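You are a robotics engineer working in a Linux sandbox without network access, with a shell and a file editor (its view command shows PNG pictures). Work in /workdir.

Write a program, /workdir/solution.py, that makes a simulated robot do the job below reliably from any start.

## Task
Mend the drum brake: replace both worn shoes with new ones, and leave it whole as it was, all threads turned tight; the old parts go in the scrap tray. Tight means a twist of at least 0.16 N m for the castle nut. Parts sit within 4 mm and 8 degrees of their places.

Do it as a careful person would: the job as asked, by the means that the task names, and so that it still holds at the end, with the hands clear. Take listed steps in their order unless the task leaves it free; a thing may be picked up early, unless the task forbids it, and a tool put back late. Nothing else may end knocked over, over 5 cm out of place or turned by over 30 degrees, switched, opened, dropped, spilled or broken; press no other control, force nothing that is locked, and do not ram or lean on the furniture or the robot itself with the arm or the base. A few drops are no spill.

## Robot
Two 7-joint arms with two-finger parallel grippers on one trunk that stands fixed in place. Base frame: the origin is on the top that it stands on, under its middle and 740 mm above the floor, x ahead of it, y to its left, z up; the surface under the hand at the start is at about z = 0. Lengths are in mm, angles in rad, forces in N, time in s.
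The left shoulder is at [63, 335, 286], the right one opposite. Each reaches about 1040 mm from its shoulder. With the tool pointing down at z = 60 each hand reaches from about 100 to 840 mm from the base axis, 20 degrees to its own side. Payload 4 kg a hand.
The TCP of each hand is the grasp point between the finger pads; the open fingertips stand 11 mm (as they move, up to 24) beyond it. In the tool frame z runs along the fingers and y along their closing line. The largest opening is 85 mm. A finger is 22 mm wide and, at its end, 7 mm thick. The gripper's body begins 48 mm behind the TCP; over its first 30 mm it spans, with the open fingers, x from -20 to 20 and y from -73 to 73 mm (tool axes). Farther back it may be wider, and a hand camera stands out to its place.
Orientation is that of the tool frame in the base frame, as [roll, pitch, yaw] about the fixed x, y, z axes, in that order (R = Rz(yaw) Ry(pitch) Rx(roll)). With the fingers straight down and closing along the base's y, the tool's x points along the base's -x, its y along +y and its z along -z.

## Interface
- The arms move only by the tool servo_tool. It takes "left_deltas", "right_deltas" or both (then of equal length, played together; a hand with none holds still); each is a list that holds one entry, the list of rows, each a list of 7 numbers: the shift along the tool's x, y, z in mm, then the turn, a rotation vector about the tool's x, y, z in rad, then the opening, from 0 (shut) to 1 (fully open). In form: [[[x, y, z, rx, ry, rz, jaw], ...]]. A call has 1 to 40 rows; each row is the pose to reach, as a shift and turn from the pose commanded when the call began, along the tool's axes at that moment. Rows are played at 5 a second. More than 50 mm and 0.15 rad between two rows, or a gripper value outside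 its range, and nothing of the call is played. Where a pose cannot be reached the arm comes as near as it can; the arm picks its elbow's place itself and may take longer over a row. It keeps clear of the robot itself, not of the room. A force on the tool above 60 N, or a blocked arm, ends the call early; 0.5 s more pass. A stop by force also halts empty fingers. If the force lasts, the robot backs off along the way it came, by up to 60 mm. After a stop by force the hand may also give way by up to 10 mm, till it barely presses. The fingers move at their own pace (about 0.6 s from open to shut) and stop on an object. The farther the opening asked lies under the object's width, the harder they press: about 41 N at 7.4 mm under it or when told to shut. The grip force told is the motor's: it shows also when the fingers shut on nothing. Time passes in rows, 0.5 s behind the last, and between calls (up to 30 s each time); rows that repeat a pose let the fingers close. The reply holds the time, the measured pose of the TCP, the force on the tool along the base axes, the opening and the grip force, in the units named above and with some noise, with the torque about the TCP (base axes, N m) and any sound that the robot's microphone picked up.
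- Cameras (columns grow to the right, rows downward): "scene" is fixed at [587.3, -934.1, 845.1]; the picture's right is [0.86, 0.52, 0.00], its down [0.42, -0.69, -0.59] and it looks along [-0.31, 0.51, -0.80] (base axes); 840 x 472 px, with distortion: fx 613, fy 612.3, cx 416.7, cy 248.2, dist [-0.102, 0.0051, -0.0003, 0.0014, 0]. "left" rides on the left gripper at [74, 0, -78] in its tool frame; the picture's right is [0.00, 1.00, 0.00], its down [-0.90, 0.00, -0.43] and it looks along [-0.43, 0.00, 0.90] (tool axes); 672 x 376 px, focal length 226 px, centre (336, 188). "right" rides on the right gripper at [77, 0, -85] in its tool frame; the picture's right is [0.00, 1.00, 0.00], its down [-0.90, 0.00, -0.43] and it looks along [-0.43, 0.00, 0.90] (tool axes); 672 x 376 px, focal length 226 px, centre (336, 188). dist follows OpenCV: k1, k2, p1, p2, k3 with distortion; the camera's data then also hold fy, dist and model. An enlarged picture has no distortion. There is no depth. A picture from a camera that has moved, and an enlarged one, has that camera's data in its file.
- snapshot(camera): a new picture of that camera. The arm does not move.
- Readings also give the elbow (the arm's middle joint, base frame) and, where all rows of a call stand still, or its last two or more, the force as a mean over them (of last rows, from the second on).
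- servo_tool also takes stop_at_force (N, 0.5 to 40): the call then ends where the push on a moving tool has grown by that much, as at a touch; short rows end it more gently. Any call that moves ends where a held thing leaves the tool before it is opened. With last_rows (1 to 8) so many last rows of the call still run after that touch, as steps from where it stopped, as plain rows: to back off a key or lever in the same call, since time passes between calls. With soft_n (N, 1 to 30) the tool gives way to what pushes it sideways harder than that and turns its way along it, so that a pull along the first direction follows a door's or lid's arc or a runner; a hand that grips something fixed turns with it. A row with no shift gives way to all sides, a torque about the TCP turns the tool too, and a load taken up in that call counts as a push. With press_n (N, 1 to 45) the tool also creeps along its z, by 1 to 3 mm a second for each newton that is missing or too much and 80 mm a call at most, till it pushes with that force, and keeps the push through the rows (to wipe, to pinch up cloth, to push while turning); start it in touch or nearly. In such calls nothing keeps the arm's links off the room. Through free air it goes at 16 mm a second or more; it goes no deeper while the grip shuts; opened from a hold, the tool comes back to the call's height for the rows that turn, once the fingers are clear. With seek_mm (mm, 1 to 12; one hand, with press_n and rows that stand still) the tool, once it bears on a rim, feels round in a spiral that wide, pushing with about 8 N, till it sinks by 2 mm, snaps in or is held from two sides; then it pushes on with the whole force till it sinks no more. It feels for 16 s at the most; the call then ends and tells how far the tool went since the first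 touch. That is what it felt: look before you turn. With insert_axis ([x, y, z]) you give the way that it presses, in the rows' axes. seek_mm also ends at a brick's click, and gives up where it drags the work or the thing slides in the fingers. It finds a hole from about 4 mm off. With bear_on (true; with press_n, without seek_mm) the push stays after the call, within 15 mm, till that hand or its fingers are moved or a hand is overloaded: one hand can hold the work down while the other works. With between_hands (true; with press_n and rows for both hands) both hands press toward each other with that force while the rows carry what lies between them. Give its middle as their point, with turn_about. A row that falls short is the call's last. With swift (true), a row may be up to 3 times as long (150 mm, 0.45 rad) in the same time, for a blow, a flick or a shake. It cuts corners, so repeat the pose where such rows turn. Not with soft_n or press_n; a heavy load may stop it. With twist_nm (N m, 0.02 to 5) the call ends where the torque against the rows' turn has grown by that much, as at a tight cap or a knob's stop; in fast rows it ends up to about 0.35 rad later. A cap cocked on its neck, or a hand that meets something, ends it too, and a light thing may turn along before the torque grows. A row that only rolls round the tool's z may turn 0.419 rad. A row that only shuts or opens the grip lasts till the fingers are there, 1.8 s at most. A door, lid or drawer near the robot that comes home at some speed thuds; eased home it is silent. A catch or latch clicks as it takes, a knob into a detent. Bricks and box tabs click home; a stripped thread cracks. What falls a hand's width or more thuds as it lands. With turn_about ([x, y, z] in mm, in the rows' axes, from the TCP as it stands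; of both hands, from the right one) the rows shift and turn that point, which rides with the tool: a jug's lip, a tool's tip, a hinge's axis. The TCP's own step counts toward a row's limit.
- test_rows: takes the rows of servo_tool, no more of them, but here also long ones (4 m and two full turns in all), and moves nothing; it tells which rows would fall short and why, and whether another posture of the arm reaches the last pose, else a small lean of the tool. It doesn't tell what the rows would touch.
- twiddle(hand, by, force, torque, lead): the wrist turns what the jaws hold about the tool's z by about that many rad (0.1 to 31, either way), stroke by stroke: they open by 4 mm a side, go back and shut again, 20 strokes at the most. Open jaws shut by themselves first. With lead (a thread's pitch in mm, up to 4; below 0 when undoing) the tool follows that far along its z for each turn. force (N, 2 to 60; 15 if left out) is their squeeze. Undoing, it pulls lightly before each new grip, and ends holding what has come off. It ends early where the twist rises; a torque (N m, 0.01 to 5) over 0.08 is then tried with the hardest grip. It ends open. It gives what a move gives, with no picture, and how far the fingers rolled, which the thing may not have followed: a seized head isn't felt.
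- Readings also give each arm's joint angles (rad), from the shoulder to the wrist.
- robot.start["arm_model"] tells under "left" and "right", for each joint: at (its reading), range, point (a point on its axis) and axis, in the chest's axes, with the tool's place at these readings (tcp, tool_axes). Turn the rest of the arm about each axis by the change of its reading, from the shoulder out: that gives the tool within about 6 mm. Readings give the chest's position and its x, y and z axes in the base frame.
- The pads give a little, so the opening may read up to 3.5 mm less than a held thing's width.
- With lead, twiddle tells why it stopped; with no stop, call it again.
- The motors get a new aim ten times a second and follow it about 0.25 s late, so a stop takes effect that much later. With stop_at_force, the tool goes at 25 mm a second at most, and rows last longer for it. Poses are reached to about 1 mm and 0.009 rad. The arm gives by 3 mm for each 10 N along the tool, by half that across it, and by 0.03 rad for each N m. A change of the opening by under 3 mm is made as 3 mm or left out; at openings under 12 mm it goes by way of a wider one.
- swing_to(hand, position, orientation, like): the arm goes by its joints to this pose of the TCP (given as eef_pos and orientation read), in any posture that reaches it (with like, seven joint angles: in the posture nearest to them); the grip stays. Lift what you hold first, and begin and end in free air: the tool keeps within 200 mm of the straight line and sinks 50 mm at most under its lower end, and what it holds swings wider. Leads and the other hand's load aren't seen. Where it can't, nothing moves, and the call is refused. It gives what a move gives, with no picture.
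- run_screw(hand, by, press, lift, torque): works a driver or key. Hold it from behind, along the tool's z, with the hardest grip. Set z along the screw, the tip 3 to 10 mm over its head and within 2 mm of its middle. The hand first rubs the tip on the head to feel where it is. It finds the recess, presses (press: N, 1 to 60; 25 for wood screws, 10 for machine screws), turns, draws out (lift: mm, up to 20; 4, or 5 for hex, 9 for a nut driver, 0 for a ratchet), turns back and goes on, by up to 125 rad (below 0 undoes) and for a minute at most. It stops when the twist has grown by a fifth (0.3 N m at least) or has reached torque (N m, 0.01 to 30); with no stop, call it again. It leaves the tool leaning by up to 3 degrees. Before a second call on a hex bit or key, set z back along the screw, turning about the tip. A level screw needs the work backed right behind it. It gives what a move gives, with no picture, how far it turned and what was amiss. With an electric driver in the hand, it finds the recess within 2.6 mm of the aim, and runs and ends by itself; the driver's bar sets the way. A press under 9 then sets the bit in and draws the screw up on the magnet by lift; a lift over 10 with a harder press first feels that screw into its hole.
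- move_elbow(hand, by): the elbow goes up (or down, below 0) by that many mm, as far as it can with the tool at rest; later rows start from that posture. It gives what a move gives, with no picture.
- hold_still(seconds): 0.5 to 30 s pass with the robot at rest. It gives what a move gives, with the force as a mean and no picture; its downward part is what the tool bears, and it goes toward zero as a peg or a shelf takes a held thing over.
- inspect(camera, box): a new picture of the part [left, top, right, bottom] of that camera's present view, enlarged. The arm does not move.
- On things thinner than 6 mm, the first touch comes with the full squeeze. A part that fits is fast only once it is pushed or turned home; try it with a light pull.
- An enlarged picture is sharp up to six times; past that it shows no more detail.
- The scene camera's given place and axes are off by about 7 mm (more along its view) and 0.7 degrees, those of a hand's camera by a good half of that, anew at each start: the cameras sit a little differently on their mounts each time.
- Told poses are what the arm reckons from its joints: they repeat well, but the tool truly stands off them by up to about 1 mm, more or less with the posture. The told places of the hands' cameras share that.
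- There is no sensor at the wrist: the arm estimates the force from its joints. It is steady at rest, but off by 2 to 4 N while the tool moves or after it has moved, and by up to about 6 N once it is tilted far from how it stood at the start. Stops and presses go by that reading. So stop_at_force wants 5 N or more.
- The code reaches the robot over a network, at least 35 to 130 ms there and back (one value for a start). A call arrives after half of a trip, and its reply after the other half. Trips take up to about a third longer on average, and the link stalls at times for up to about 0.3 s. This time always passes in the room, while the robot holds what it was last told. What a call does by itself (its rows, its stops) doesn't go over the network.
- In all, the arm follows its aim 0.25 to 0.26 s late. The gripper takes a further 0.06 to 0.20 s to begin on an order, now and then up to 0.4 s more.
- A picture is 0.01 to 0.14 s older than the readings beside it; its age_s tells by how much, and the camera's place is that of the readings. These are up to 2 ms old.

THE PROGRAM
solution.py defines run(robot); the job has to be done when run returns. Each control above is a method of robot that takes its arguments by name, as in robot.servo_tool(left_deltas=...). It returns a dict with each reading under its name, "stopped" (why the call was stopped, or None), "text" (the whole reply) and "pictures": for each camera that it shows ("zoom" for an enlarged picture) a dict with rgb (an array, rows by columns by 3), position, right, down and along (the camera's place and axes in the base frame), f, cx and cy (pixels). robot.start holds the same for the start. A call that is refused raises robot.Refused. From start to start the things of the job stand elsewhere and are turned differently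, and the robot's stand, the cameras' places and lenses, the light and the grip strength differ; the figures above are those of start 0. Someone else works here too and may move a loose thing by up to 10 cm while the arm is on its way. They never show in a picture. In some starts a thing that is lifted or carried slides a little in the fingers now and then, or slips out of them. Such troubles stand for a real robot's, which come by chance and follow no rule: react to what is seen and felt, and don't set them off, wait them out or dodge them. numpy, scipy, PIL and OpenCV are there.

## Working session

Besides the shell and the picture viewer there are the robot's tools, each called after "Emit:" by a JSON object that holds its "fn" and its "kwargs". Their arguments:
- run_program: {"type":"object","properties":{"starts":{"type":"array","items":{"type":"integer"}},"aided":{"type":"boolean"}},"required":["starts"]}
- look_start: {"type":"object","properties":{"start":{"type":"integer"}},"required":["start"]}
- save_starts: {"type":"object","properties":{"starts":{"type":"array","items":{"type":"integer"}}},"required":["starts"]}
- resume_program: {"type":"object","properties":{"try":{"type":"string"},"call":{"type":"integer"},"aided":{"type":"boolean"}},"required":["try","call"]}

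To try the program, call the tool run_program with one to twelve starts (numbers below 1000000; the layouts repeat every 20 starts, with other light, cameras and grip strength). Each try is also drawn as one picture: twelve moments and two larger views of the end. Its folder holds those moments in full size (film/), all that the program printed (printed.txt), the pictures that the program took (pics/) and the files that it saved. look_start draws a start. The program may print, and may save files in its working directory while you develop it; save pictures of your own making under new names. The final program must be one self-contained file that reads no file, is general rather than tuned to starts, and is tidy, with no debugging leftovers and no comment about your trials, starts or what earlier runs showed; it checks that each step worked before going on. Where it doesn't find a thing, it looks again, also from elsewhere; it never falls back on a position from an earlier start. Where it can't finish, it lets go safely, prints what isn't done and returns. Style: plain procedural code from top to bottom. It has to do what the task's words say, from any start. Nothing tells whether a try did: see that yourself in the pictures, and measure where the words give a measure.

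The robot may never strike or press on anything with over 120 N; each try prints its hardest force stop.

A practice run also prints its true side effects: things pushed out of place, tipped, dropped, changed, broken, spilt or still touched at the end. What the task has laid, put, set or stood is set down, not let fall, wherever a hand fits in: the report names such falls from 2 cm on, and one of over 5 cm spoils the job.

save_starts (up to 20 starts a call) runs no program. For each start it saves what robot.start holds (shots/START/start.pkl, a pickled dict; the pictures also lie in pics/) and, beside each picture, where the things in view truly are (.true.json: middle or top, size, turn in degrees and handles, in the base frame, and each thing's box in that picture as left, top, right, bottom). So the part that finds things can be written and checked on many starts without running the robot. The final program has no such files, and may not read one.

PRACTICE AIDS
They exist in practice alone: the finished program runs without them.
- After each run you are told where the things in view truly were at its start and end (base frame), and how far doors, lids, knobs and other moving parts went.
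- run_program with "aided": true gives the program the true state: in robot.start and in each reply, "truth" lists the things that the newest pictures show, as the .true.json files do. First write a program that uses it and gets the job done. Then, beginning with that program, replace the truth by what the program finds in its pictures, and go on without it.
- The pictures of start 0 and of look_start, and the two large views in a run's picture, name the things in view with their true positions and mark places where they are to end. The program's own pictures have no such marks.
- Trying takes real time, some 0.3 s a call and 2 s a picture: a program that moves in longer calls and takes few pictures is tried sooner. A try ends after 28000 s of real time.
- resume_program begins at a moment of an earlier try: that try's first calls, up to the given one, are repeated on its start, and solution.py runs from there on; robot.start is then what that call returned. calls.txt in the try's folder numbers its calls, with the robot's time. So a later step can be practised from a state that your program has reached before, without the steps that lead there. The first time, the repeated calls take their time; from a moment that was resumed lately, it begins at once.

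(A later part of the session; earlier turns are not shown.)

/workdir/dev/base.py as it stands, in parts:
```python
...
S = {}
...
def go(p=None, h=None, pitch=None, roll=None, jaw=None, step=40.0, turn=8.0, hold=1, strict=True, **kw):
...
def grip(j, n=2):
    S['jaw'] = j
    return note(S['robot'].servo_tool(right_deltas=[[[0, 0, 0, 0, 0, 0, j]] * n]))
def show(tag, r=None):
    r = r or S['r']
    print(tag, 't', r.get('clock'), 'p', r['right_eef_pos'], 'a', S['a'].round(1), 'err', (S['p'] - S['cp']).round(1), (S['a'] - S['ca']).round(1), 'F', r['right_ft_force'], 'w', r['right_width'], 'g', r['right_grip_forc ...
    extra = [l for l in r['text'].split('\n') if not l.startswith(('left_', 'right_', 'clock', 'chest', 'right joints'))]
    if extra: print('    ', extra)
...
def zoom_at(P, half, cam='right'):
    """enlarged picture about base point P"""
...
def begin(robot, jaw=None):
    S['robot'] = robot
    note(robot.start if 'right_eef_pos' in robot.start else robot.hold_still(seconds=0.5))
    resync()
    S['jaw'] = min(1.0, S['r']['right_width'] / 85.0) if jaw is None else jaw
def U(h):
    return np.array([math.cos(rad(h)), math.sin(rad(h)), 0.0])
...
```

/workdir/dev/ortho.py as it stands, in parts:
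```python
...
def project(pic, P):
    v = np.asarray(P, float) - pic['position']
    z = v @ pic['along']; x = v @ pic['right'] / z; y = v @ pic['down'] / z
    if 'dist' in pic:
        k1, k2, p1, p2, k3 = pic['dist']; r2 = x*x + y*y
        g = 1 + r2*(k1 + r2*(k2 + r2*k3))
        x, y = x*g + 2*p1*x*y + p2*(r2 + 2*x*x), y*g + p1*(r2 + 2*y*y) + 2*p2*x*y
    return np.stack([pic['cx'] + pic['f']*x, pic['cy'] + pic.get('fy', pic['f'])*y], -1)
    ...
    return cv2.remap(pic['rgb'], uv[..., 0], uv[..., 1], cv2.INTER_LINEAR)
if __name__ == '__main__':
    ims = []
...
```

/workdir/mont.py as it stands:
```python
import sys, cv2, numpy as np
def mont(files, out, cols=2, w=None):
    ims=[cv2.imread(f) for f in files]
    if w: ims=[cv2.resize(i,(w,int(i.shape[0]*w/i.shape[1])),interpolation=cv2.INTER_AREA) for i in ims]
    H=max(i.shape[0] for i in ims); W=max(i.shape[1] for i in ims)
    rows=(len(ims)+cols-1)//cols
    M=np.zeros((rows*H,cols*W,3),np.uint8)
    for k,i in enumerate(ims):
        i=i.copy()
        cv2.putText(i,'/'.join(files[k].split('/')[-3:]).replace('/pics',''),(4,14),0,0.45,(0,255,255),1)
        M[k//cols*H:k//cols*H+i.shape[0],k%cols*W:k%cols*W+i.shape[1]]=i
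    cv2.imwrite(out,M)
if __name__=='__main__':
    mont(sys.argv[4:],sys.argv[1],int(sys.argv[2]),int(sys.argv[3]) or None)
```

View /workdir/tmp/a.png

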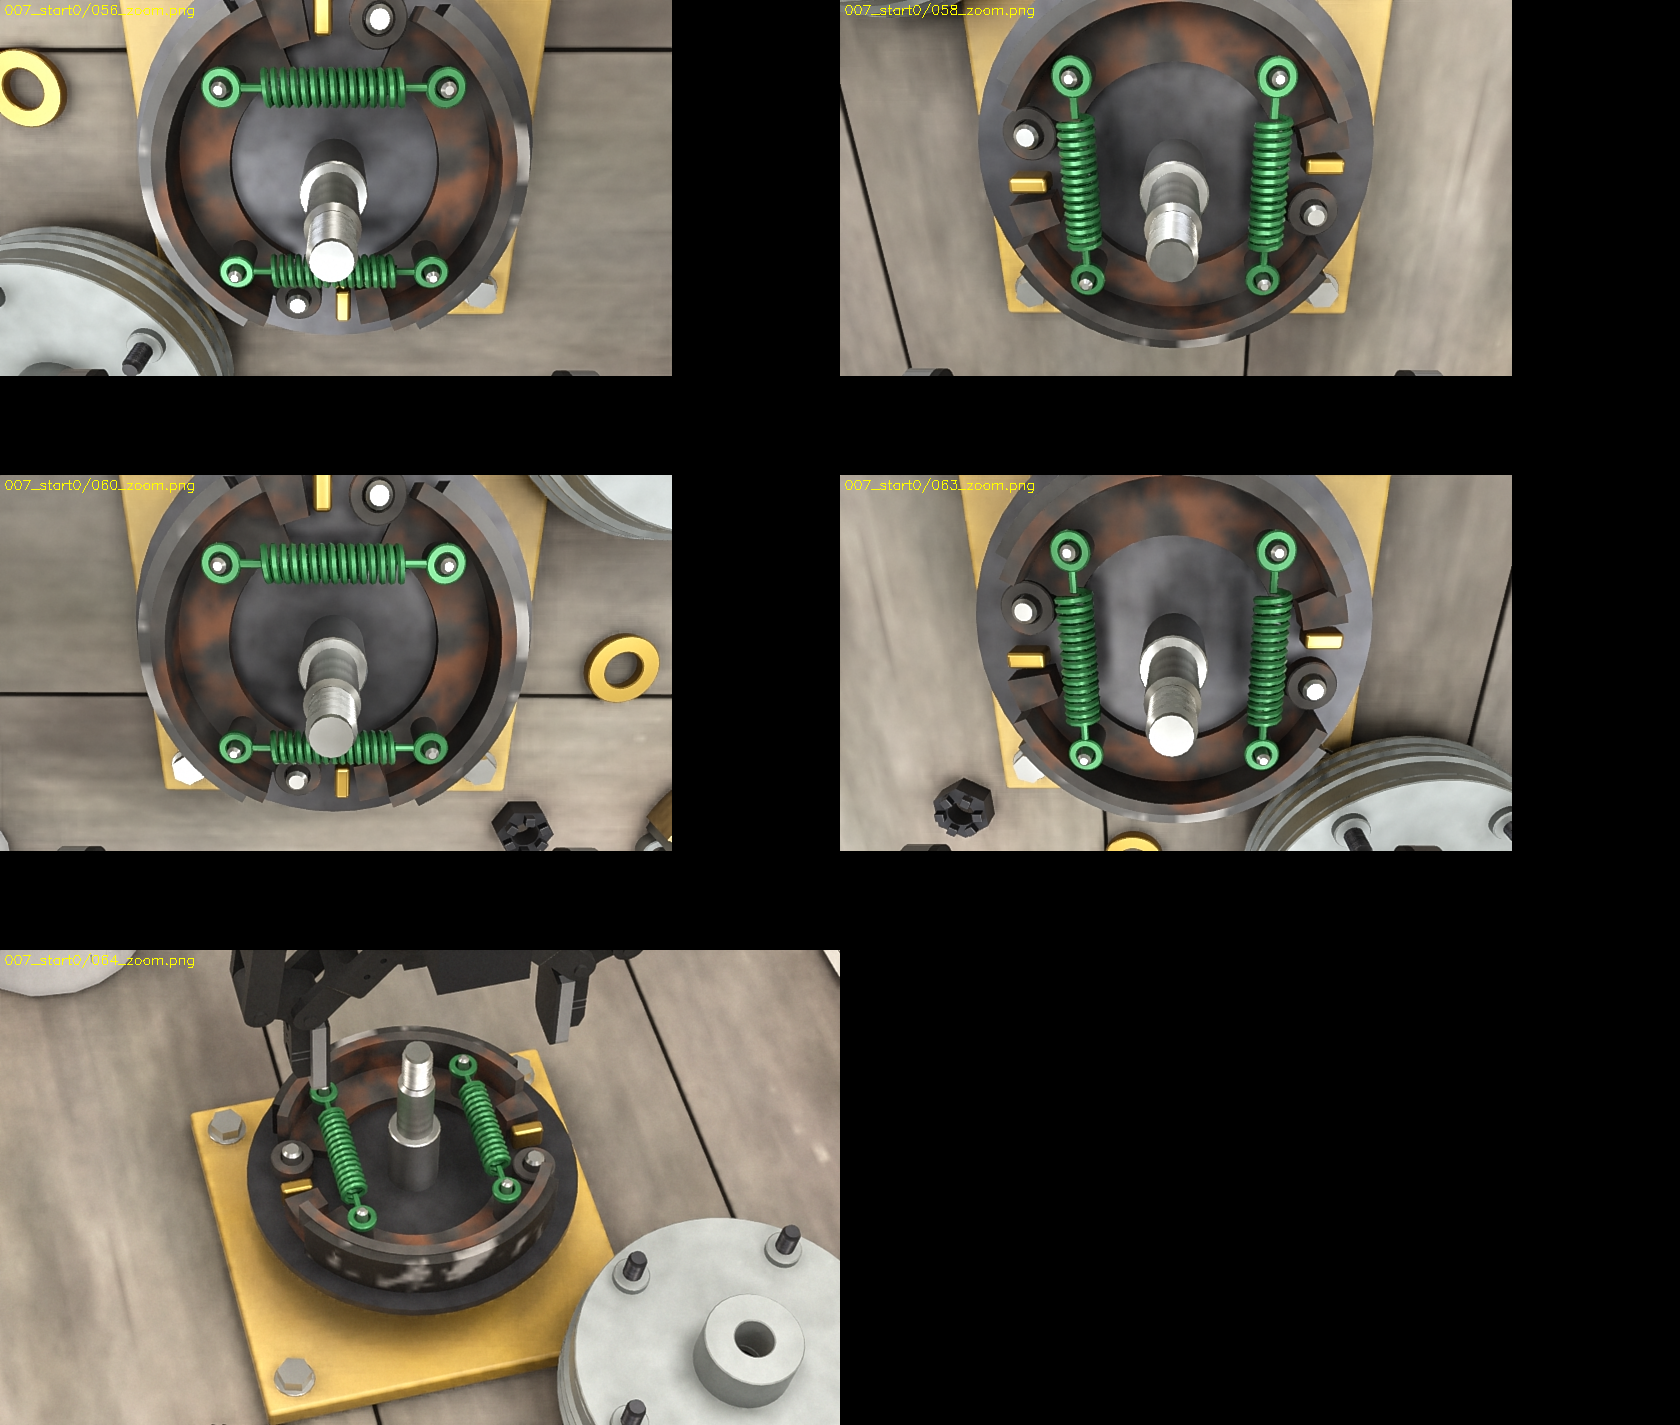

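```bash
cd /workdir
cat > dev/e4.py <<'EOF'
def run(robot):
    begin(robot)
    cam = robot.start['pictures']['scene']
    P = np.array([420, -760, 260.0])
    v = P + [0, 0, 50] - cam['position']
    h = math.degrees(math.atan2(v[1], v[0])); el = math.degrees(math.atan2(-v[2], math.hypot(v[0], v[1])))
    print(h, el)
    def shot(name, half):
        c = S['p'] - S['R'][:, 2] * (half - 40)
        w = c - cam['position']; z = w @ cam['along']
        u = cam['cx'] + cam['f'] * (w @ cam['right']) / z; t = cam['cy'] + cam['f'] * (w @ cam['down']) / z; k = cam['f'] * half / z
        r = robot.inspect(camera='scene', box=[int(max(0, u - 1.78 * k)), int(max(0, t - k)), int(min(840, u + 1.78 * k)), int(min(472, t + k))])
        import pickle; pickle.dump((r['pictures']['zoom'], S['p'], S['R'], S['r']['right_width']), open(name + '.pkl', 'wb'))
    P = np.array([400, -700, 130.0])
    v = P + [0, 0, 50] - cam['position']
    h = math.degrees(math.atan2(v[1], v[0])); el = math.degrees(math.atan2(-v[2], math.hypot(v[0], v[1])))
    go(P + [0, 0, 150], h + 180); go(P, pitch=-el)
    for j in (1.0, 0.5, 0.28, 0.12):
        grip(j); show('g'); shot('g%d' % (j * 100), 70)
    shot('gfar', 130)
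    go(P, h + 90, pitch=0, roll=0); go(roll=el); show('side'); shot('side_a', 130)
    go(roll=-el); show('side'); shot('side_b', 130)
EOF
cat dev/base.py dev/e4.py > solution.py
```

```text
(no output)
```

Emit:
{"fn": "run_program", "kwargs": {"starts": [17], "aided": true}}

```text
start 17: the program ran to its end; ended at 25 s after 17 calls; force stops 0; side effects: none; picture: runs/008_start17/film.png
truly, at the start (base frame, mm): new brake shoe middle [353.0, -561.0, 14.0], turned 165.0 degrees; new brake shoe middle [492.0, -437.0, 14.0], turned -46.0 degrees; brake drum middle [297.0, -396.0, 74.0], turned -45.0 degrees; thick brass washer middle [297.0, -396.0, 104.0], turned -45.0 degrees; castle nut middle [297.0, -396.0, 114.0], turned -45.0 degrees; scrap tray top [159.0, -138.0, 4.0], turned -45.0 degrees; leaflet middle [443.0, -52.0, 133.0], turned -53.0 degrees; cork friction disc middle [552.0, -771.0, 28.0], turned -36.0 degrees; cork friction disc middle [658.0, -665.0, 28.0], turned -22.0 degrees; scrap tray middle [159.0, -138.0, 18.0], turned -45.0 degrees
truly, at the end (base frame, mm): new brake shoe middle [353.0, -561.0, 14.0], turned 165.0 degrees; new brake shoe middle [492.0, -437.0, 14.0], turned -46.0 degrees; brake drum middle [297.0, -396.0, 74.0], turned -45.0 degrees; thick brass washer middle [297.0, -396.0, 104.0], turned -45.0 degrees; castle nut middle [297.0, -396.0, 114.0], turned -45.0 degrees; scrap tray top [159.0, -138.0, 4.0], turned -45.0 degrees; cork friction disc middle [552.0, -771.0, 28.0], turned -36.0 degrees; leaflet middle [443.0, -52.0, 133.0], turned -53.0 degrees; cork friction disc middle [658.0, -665.0, 28.0], turned -22.0 degrees; black spring plate middle [651.0, -870.0, 28.0], turned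 -37.0 degrees; cork friction disc middle [757.0, -764.0, 28.0], turned -50.0 degrees; scrap tray middle [159.0, -138.0, 18.0], turned -45.0 degrees
103.1929510922293 20.843989202559264
g t 12.0 p [400.3, -699.8, 129.6] a [284.1 -31.8   0.1] err [ 0.3  0.2 -0.4] [0.2 0.2 0.2] F [-1.8, -0.1, 0.2] w 85.1 g 0.0 stop None
g t 13.6 p [400.3, -699.8, 129.7] a [284.1 -31.8   0. ] err [ 0.3  0.2 -0.3] [0.2 0.2 0.1] F [-1.8, -0.2, 0.2] w 42.9 g 0.1 stop None
g t 15.2 p [400.3, -699.8, 129.6] a [284.1 -31.8   0. ] err [ 0.3  0.2 -0.4] [0.2 0.2 0.1] F [-1.8, -0.1, 0.2] w 24.0 g 0.0 stop None
g t 16.7 p [400.3, -699.8, 129.6] a [284.1 -31.8   0. ] err [ 0.3  0.2 -0.4] [0.2 0.2 0.1] F [-1.7, -0.1, 0.2] w 9.9 g 0.1 stop None
side t 21.9 p [400.2, -699.9, 130.3] a [193.9   0.1  31.8] err [0.2 0.1 0.3] [-0.   0.1 -0.2] F [-2.6, 0.2, 1.0] w 9.9 g 0.0 stop None
side t 24.8 p [400.1, -699.3, 130.3] a [193.9   0.  -32.1] err [0.1 0.7 0.3] [-0.   0.  -0.1] F [-2.4, 1.0, -1.8] w 9.9 g 0.1 stop None
```

```bash
cd /workdir; ls runs/008_start17; cat > dev/gview.py <<'EOF'
import pickle, numpy as np, cv2, glob, sys
sys.path.insert(0,'dev')
from ortho import project
def view(name, ax, lim, res):
    f = glob.glob(f'runs/008_start17/**/{name}.pkl', recursive=True)[0]
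    pic, p, R, w = pickle.load(open(f, 'rb'))
    a = np.arange(-lim[0], lim[0], res); z = np.arange(-lim[1], 35, res)
    A, Zz = np.meshgrid(a, z)
    P = p + A[..., None] * R[:, ax] + Zz[..., None] * R[:, 2]
    uv = project(pic, P).astype(np.float32)
    im = cv2.remap(pic['rgb'], uv[..., 0], uv[..., 1], cv2.INTER_LINEAR)[..., ::-1]
    im = (255 * (im / 255.) ** 0.6).astype(np.uint8).copy()
    st = 10 if res < 0.4 else 20
    for x in range(-200, 200, st):
        for y in range(-300, 40, st):
            cv2.circle(im, (int((x + lim[0]) / res), int((y + lim[1]) / res)), 2 if (x == 0 or y == 0) else 1, (0, 0, 255) if (x == 0 or y == 0) else (0, 255, 255), -1)
    cv2.putText(im, f'{name} w={w}', (5, 15), 0, 0.5, (255, 0, 0), 1)
    return im
a = [view(n, 1, (80, 95), 0.3) for n in ('g50', 'g28', 'g12')]
b = [view('gfar', 1, (120, 225), 0.45), view('side_a', 0, (120, 225), 0.45), view('side_b', 0, (120, 225), 0.45)]
a = np.hstack(a); b = np.hstack(b); W = min(a.shape[1], b.shape[1])
cv2.imwrite('tmp/a.png', np.vstack([a[:, :W], b[:, :W]]))
EOF
python3 dev/gview.py
```

```text
calls.txt
film
film.png
g100.pkl
g12.pkl
g28.pkl
g50.pkl
gfar.pkl
pics
printed.txt
side_a.pkl
side_b.pkl
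solution.py
```

View /workdir/tmp/a.png

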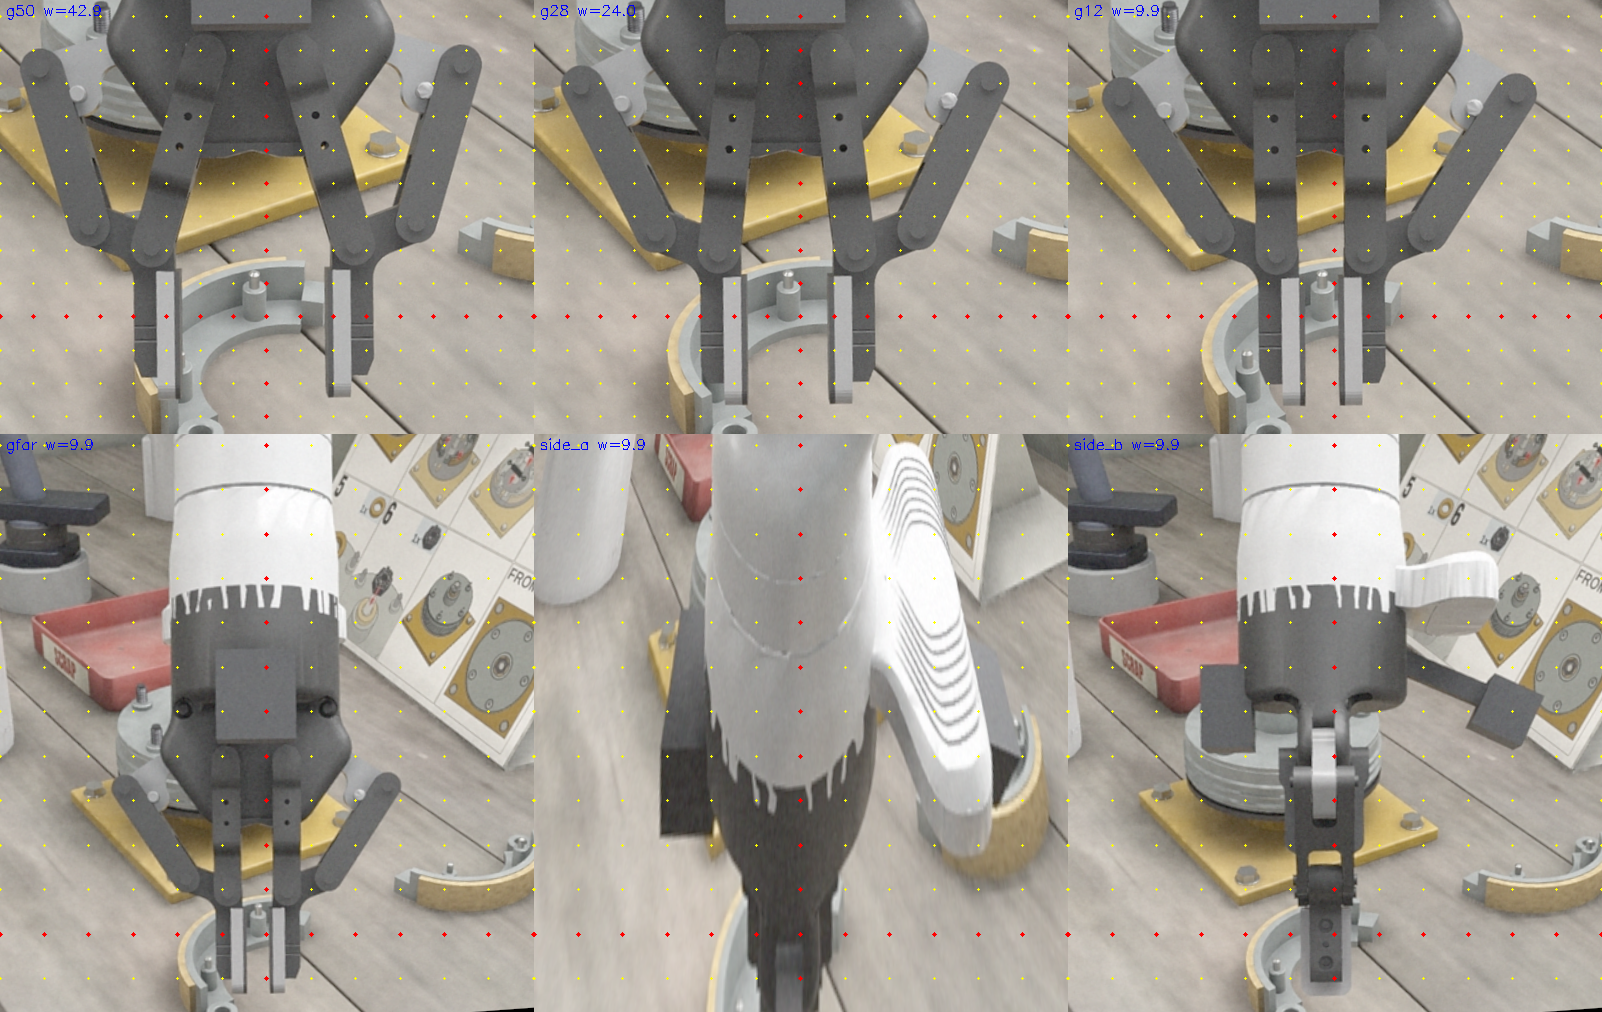

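```bash
cd /workdir
tail -12 runs/007_start0/calls.txt; cat >> dev/base.py <<'EOF'
def keep(r, tag=''):
    import pickle
    S['n'] = S.get('n', 0) + 1
    pic = dict(next(iter(r['pictures'].values())))
    pic.update(p=S['p'], R=S['R'], w=S['r']['right_width'], truth=r.get('truth'))
    pickle.dump(pic, open('v%02d%s.pkl' % (S['n'], tag), 'wb'))
    return r
EOF
cat > dev/e5.py <<'EOF'
def run(robot):
    begin(robot, 1.0)
    C = np.array([297, -396, 0.0])
    go(C + [0, 0, 190], pitch=0, roll=0)
    for h in (45, 135, 225, 315):
        go(C + [0, 0, 150] + 40 * U(h), h, hold=2)
        keep(zoom_at(C + [0, 0, 60], 68), 'all')
        keep(zoom_at(C + [0, 0, 60] - 38 * U(h), 28), 'near')
        keep(zoom_at(C + [0, 0, 110], 22), 'top')
    go(C + [0, 0, 190]); 
    for h in (225, 135):
        go(C + [0, 0, 190], h, pitch=0)
        go(C + [0, 0, 140] - 60 * U(h), h, pitch=-35, hold=2); show('low')
        keep(zoom_at(C + [0, 0, 75], 62), 'low')
        keep(zoom_at(C + [0, 0, 60] - 38 * U(h), 28), 'lown')
    go(C + [0, 0, 190], pitch=0)
    P = np.array([381, -604, 0.0])
    go(P + [0, 0, 190])
    for h in (57, 147, 237, -33):
        if h < 0: go(h=147); continue
        go(P + [0, 0, 90] + 30 * U(h), h, hold=2)
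        keep(zoom_at(P + [0, 0, 15], 62), 'shoe')
    go(P + [0, 0, 70] - 40 * U(237), 237, pitch=-35, hold=2)
    keep(zoom_at(P + [0, 0, 15], 36), 'shoelow')
    go(P + [0, 0, 120], 237, pitch=0)
    go(P + [0, 0, 120], 57, pitch=0)
    go(P + [0, 0, 70] - 40 * U(57), 57, pitch=-30, hold=2, strict=False)
    keep(zoom_at(P + [0, 0, 15], 36), 'shoelow')
EOF
cat dev/base.py dev/e5.py > solution.py
```

```text
43 271.0 s servo_tool
44 272.6 s servo_tool
45 275.7 s servo_tool
46 275.8 s inspect
47 278.9 s servo_tool
48 279.0 s inspect
49 282.1 s servo_tool
50 282.2 s inspect
51 285.3 s servo_tool
52 285.4 s inspect
53 285.4 s inspect
54 289.7 s servo_tool
```

Emit:
{"fn": "resume_program", "kwargs": {"try": "007_start0", "call": 43, "aided": true}}

```text
start 0: the program ran to its end; ended at 328 s after 42 calls; force stops 0; side effects: none; picture: runs/009_start0/film.png
truly, at the start (base frame, mm): new brake shoe middle [514.0, -534.0, 14.0], turned -74.0 degrees; new brake shoe middle [381.0, -604.0, 14.0], turned 57.0 degrees; brake drum middle [297.0, -396.0, 74.0], turned -45.0 degrees; thick brass washer middle [297.0, -396.0, 104.0], turned -45.0 degrees; castle nut middle [297.0, -396.0, 114.0], turned -45.0 degrees; scrap tray top [159.0, -138.0, 4.0], turned -45.0 degrees; leaflet middle [519.0, -147.0, 133.0], turned -41.0 degrees
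truly, at the end (base frame, mm): new brake shoe middle [514.0, -534.0, 14.0], turned -74.0 degrees; green return spring middle [276.0, -417.0, 66.0], turned -45.0 degrees; new brake shoe middle [381.0, -604.0, 14.0], turned 57.0 degrees; green return spring middle [318.0, -375.0, 66.0], turned -45.0 degrees; brake drum middle [454.0, -407.0, 36.0], turned -45.0 degrees; thick brass washer middle [459.0, -407.0, 65.0], turned -35.0 degrees; castle nut middle [290.0, -535.0, 8.0], turned -75.0 degrees; worn shoe middle [321.0, -419.0, 59.0], turned -45.0 degrees; worn shoe middle [273.0, -373.0, 59.0], turned 135.0 degrees; scrap tray top [159.0, -138.0, 4.0], turned -45.0 degrees; cork friction disc middle [552.0, -771.0, 28.0], turned -36.0 degrees; cork friction disc middle [658.0, -665.0, 28.0], turned -22.0 degrees; leaflet middle [519.0, -147.0, 133.0], turned -41.0 degrees; cork friction disc middle [757.0, -764.0, 28.0], turned -50.0 degrees
low t 292.8 p [339.4, -353.6, 139.3] a [224.8 -35.   -0.2] err [-0.  -0.  -0.7] [-0.2 -0.  -0.2] F [-0.4, -0.3, 1.8] w 85.3 g 0.0 stop None
low t 298.2 p [338.7, -438.8, 139.7] a [134.8 -35.   -0.2] err [-0.7 -0.4 -0.3] [-0.2 -0.  -0.2] F [0.2, 0.9, 0.8] w 85.3 g 0.0 stop None
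```

```bash
cd /workdir; ls runs/009_start0 runs/009_start0/film; head -30 runs/009_start0/calls.txt | tail -18 | tr '\n' ';'; echo;  head -30 runs/007_start0/calls.txt | tail -18 | tr '\n' ';'
```

```text
runs/009_start0:
calls.txt
film
film.png
pics
printed.txt
solution.py
v01all.pkl
v02near.pkl
v03top.pkl
v04all.pkl
v05near.pkl
v06top.pkl
v07all.pkl
v08near.pkl
v09top.pkl
v10all.pkl
v11near.pkl
v12top.pkl
v13low.pkl
v14lown.pkl
v15low.pkl
v16lown.pkl
v17shoe.pkl
v18shoe.pkl
v19shoe.pkl
v20shoelow.pkl
v21shoelow.pkl

runs/009_start0/film:
00_218s.png
01_230s.png
02_230s.png
03_243s.png
04_256s.png
05_271s.png
06_271s.png
07_286s.png
08_302s.png
09_318s.png
10_318s.png
11_328s.png
13 225.5 s servo_tool;14 227.0 s servo_tool;15 228.6 s servo_tool;16 230.3 s servo_tool;17 231.5 s servo_tool;18 232.6 s servo_tool;19 232.7 s inspect;20 234.0 s servo_tool;21 235.6 s servo_tool;22 236.5 s servo_tool;23 238.7 s servo_tool;24 239.6 s servo_tool;25 241.0 s servo_tool;26 243.0 s servo_tool;27 244.5 s servo_tool;28 246.1 s servo_tool;29 247.7 s servo_tool;30 249.0 s servo_tool;
13 225.5 s servo_tool;14 227.0 s servo_tool;15 228.6 s servo_tool;16 230.3 s servo_tool;17 231.5 s servo_tool;18 232.6 s servo_tool;19 232.7 s inspect;20 234.0 s servo_tool;21 235.6 s servo_tool;22 236.5 s servo_tool;23 238.7 s servo_tool;24 239.6 s servo_tool;25 241.0 s servo_tool;26 243.3 s servo_tool;27 244.9 s servo_tool;28 246.4 s servo_tool;29 248.0 s servo_tool;30 249.2 s servo_tool;
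```

View /workdir/runs/009_start0/film.png

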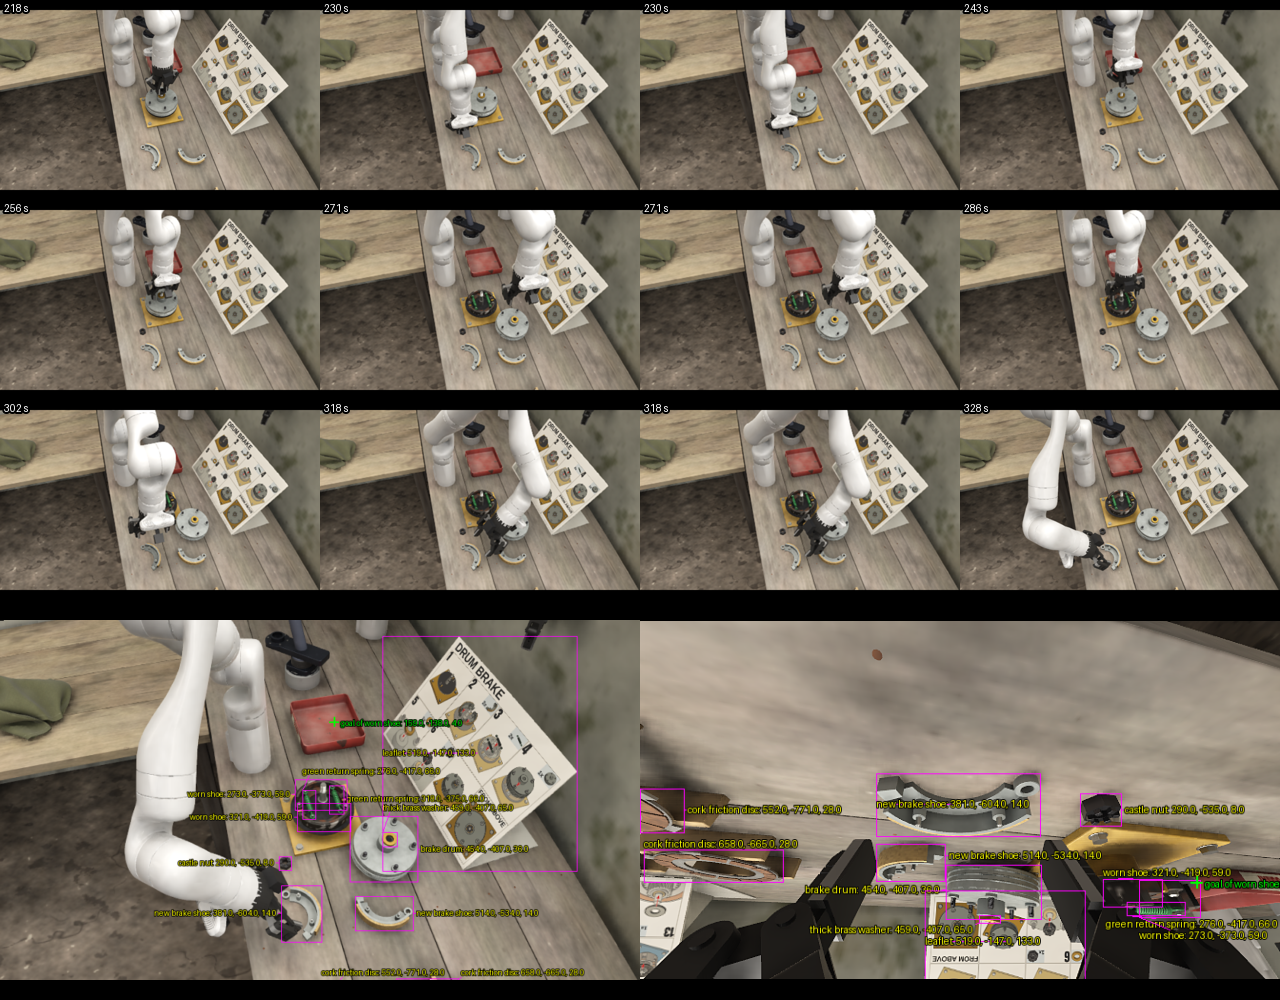

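```bash
cd /workdir; cat > dev/pk.py <<'EOF'
import sys, pickle, cv2, numpy as np
def mont(ims, out, cols=2, w=None):
    if w: ims=[cv2.resize(i,(w,int(i.shape[0]*w/i.shape[1])),interpolation=cv2.INTER_AREA) for i in ims]
    H=max(i.shape[0] for i in ims); W=max(i.shape[1] for i in ims)
    rows=(len(ims)+cols-1)//cols
    M=np.zeros((rows*H,cols*W,3),np.uint8)
    for k,i in enumerate(ims): M[k//cols*H:k//cols*H+i.shape[0],k%cols*W:k%cols*W+i.shape[1]]=i
    cv2.imwrite(out,M)
if __name__=='__main__':
    ims=[]
    for f in sys.argv[4:]:
        p=pickle.load(open(f,'rb')); im=p['rgb'][...,::-1].copy()
        cv2.putText(im,f.split('/')[-1]+' f%.0f'%p['f'],(4,14),0,0.45,(0,255,255),1); ims.append(im)
    mont(ims,sys.argv[1],int(sys.argv[2]),int(sys.argv[3]) or None)
EOF
R=runs/009_start0; python3 dev/pk.py tmp/a.png 2 0 $R/v02* $R/v03* $R/v13* $R/v14* $R/v15* $R/v17* $R/v20* $R/v21*
```

```text
(no output)
```

View /workdir/tmp/a.png

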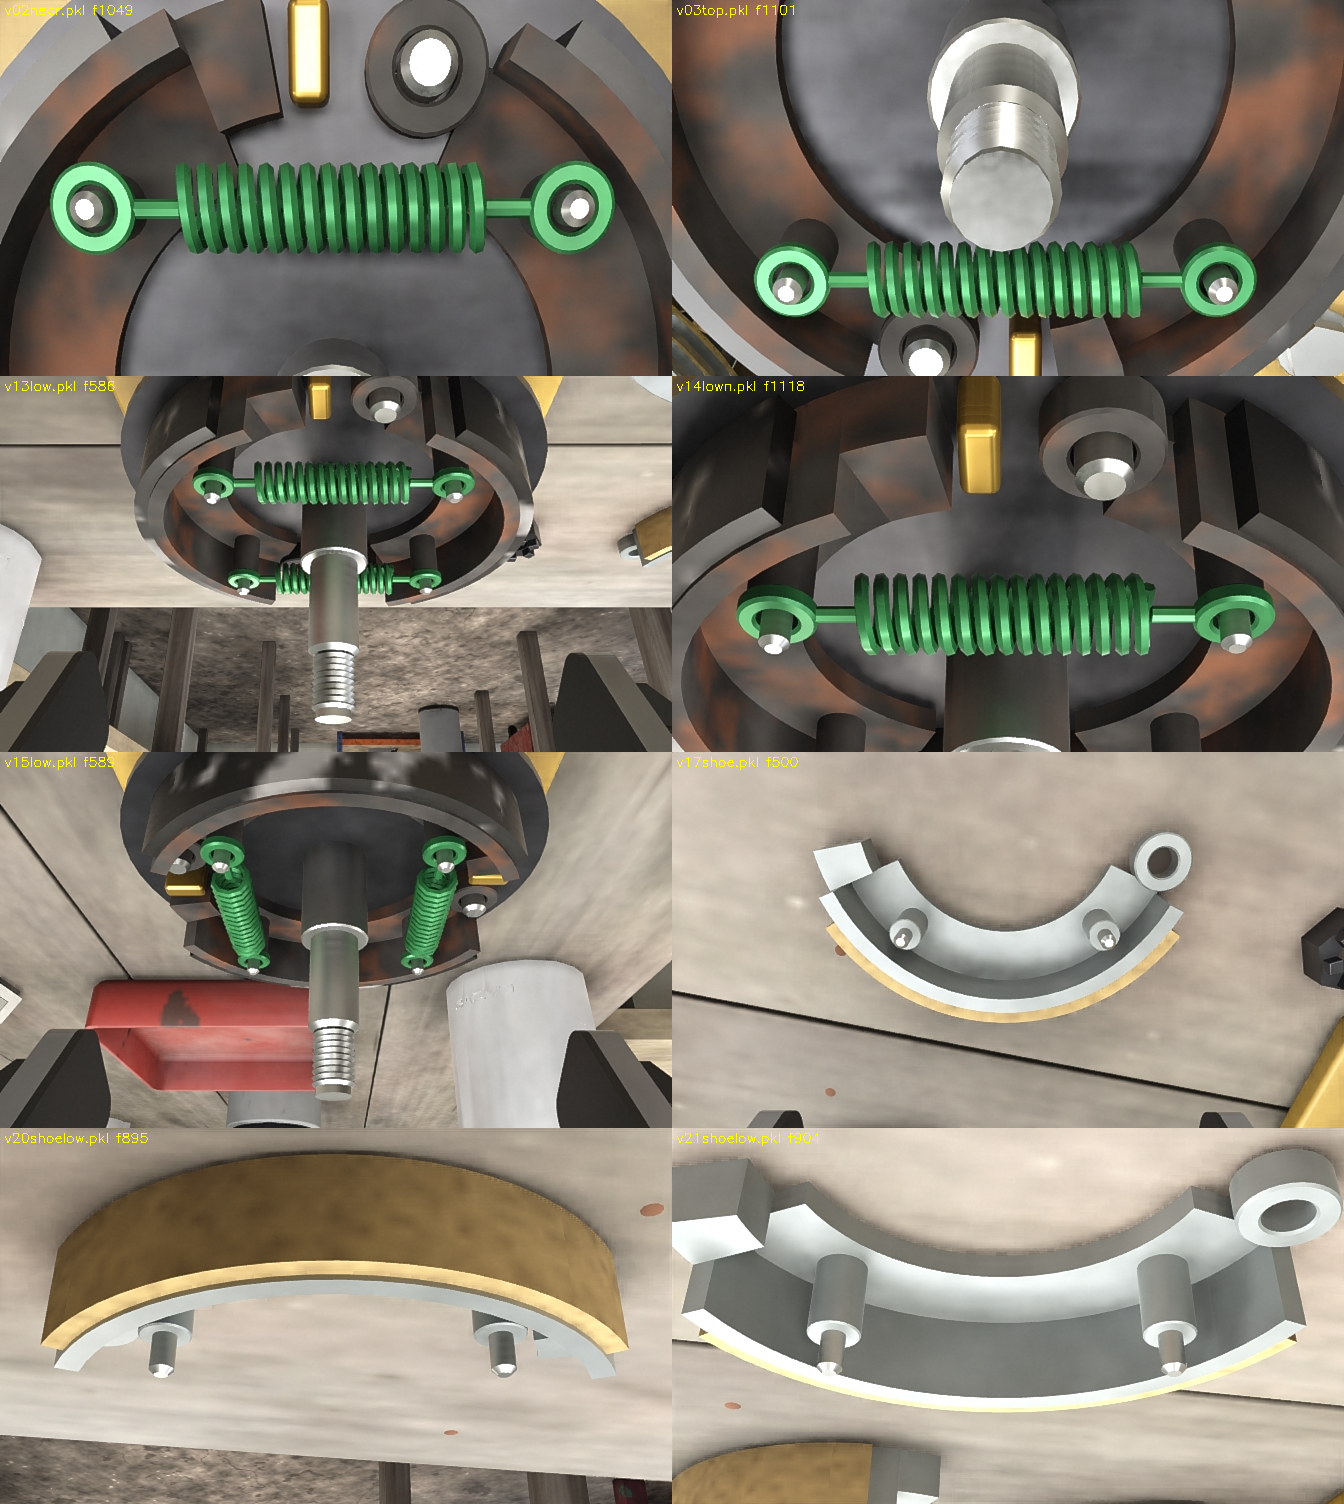

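```bash
cd /workdir; cat > dev/meas.py <<'EOF'
# parametric wireframe measurement (development only)
import pickle, glob, sys, numpy as np, cv2
from scipy.spatial.transform import Rotation as Rot
from scipy.optimize import least_squares
sys.path.insert(0, 'dev')
from pk import mont
np.set_printoptions(suppress=True, linewidth=200)
def load(pats):
    return [pickle.load(open(f, 'rb')) for p in pats for f in sorted(glob.glob(p))]
def cam(pic, c):
    A = np.stack([pic['right'], pic['down'], pic['along']], 1)
    u, _, vt = np.linalg.svd(A); A = u @ vt
    return pic['position'] + A @ c[:3], A @ Rot.from_rotvec(np.array(c[3:]) / 100).as_matrix()
def proj(pic, c, P):
    o, A = cam(pic, c); v = (P - o) @ A
    return v[..., :2] / v[..., 2:] * pic['f'] + [pic['cx'], pic['cy']]
def back(pic, c, uv, z):
    o, A = cam(pic, c); d = A @ np.array([(uv[0] - pic['cx']) / pic['f'], (uv[1] - pic['cy']) / pic['f'], 1])
    return o + d * (z - o[2]) / d[2]
def tri(obs, c):
    M = np.zeros((3, 3)); b = np.zeros(3)
    for pic, uv in obs:
        o, A = cam(pic, c); d = A @ np.array([(uv[0] - pic['cx']) / pic['f'], (uv[1] - pic['cy']) / pic['f'], 1]); d /= np.linalg.norm(d)
        Q = np.eye(3) - np.outer(d, d); M += Q; b += Q @ o
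    return np.linalg.solve(M, b)
def ortho(pic, c, org, yaw, z, lim, res):
    xs = np.arange(lim[0], lim[1], res); ys = np.arange(lim[3], lim[2], -res)
    X, Y = np.meshgrid(xs, ys); Rz = Rot.from_euler('z', yaw, degrees=True).as_matrix()
    uv = proj(pic, c, np.stack([X, Y, np.full_like(X, z)], -1) @ Rz.T + org).astype(np.float32)
    return cv2.remap(pic['rgb'], uv[..., 0], uv[..., 1], cv2.INTER_CUBIC)[..., ::-1].copy()
EOF
cat > dev/m1.py <<'EOF'
from meas import *
V = {i: load([f'runs/009_start0/v{i:02d}*'])[0] for i in range(1, 22)}
# bright pin tops -> blob centres near the prediction
C = np.array([297, -396, 0.]); Rz = Rot.from_euler('z', -45, degrees=True).as_matrix()
pts = {'a': [33, 30, 72], 'b': [-33, 30, 72], 'c': [33, -30, 72], 'd': [-33, -30, 72], 'e': [13, -46, 61], 'f': [-13, 46, 61]}
c = np.zeros(6)
def blob(pic, uv, r):
    g = pic['rgb'].min(2).astype(float); x, y = map(int, uv)
    if not (r < x < 672 - r and r < y < 376 - r): return None
    m = (g[y - r:y + r, x - r:x + r] > 0.9 * g[y - r:y + r, x - r:x + r].max()).astype(np.uint8)
    m = cv2.morphologyEx(m, cv2.MORPH_OPEN, np.ones((3, 3), np.uint8))
    n, lab, st, ce = cv2.connectedComponentsWithStats(m)
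    if n < 2: return None
    k = 1 + st[1:, 4].argmax()
    if st[k, 4] < 0.65 * st[k, 2] * st[k, 3]: return None
    return ce[k] + [x - r, y - r]
P = {k: Rz @ v + C for k, v in pts.items()}
for it, rr in enumerate((8, 4, 4)):
    obs = []
    for i in range(1, 17):
        for k in P:
            uv = proj(V[i], c, P[k]); b = blob(V[i], uv, int(rr * V[i]['f'] / 170))
            if b is not None: obs.append((i, k, b))
    keys = list(P)
    def res(x):
        Q = dict(zip(keys, x[6:].reshape(-1, 3)))
        return np.concatenate([(proj(V[i], x[:6], Q[k]) - b) * 170 / V[i]['f'] for i, k, b in obs] + [x[:6] * 0.005])
    s = least_squares(res, np.concatenate([c, *P.values()]), loss='cauchy', f_scale=0.2)
    c = s.x[:6]; P = dict(zip(keys, s.x[6:].reshape(-1, 3)))
    print(len(obs), c.round(2), np.median(np.abs(s.fun)).round(3))
for k in P: print(k, (Rz.T @ (P[k] - C)).round(2))
r = s.fun[:-6].reshape(-1, 2)
for i in range(1, 17): print(i, np.median([e for e, o in zip(r, obs) if o[0] == i] or [[0, 0]], 0).round(2), end='; ')
np.save('tmp/c0.npy', c)
EOF
python3 dev/m1.py
```

```text
46 [ 0.77  0.84  7.48 -0.4  -0.71  0.53] 0.072
47 [ 0.96  1.66  5.63 -0.28 -0.81  0.52] 0.068
50 [-0.8  -2.85 19.32 -0.33  0.24  0.64] 0.099
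a [32.3  28.75 66.78]
b [-31.8   29.03  67.11]
c [ 31.76 -29.48  67.1 ]
d [-32.16 -29.08  67.  ]
e [ 10.01 -39.75  66.78]
f [-1.28 51.14 42.2 ]
1 [0.01 0.13]; 2 [-0.08  0.02]; 3 [0. 0.]; 4 [ 0.23 -0.44]; 5 [-0.05 -0.56]; 6 [0.11 1.45]; 7 [-0.04 -0.03]; 8 [0.04 1.16]; 9 [-0.24 -0.17]; 10 [0.08 0.01]; 11 [-0.05  0.03]; 12 [-0.05  0.02]; 13 [-0.41  0.01]; 14 [-1.44 -2.78]; 15 [0.36 0.04]; 16 [ 0.6  -0.06]; 
```

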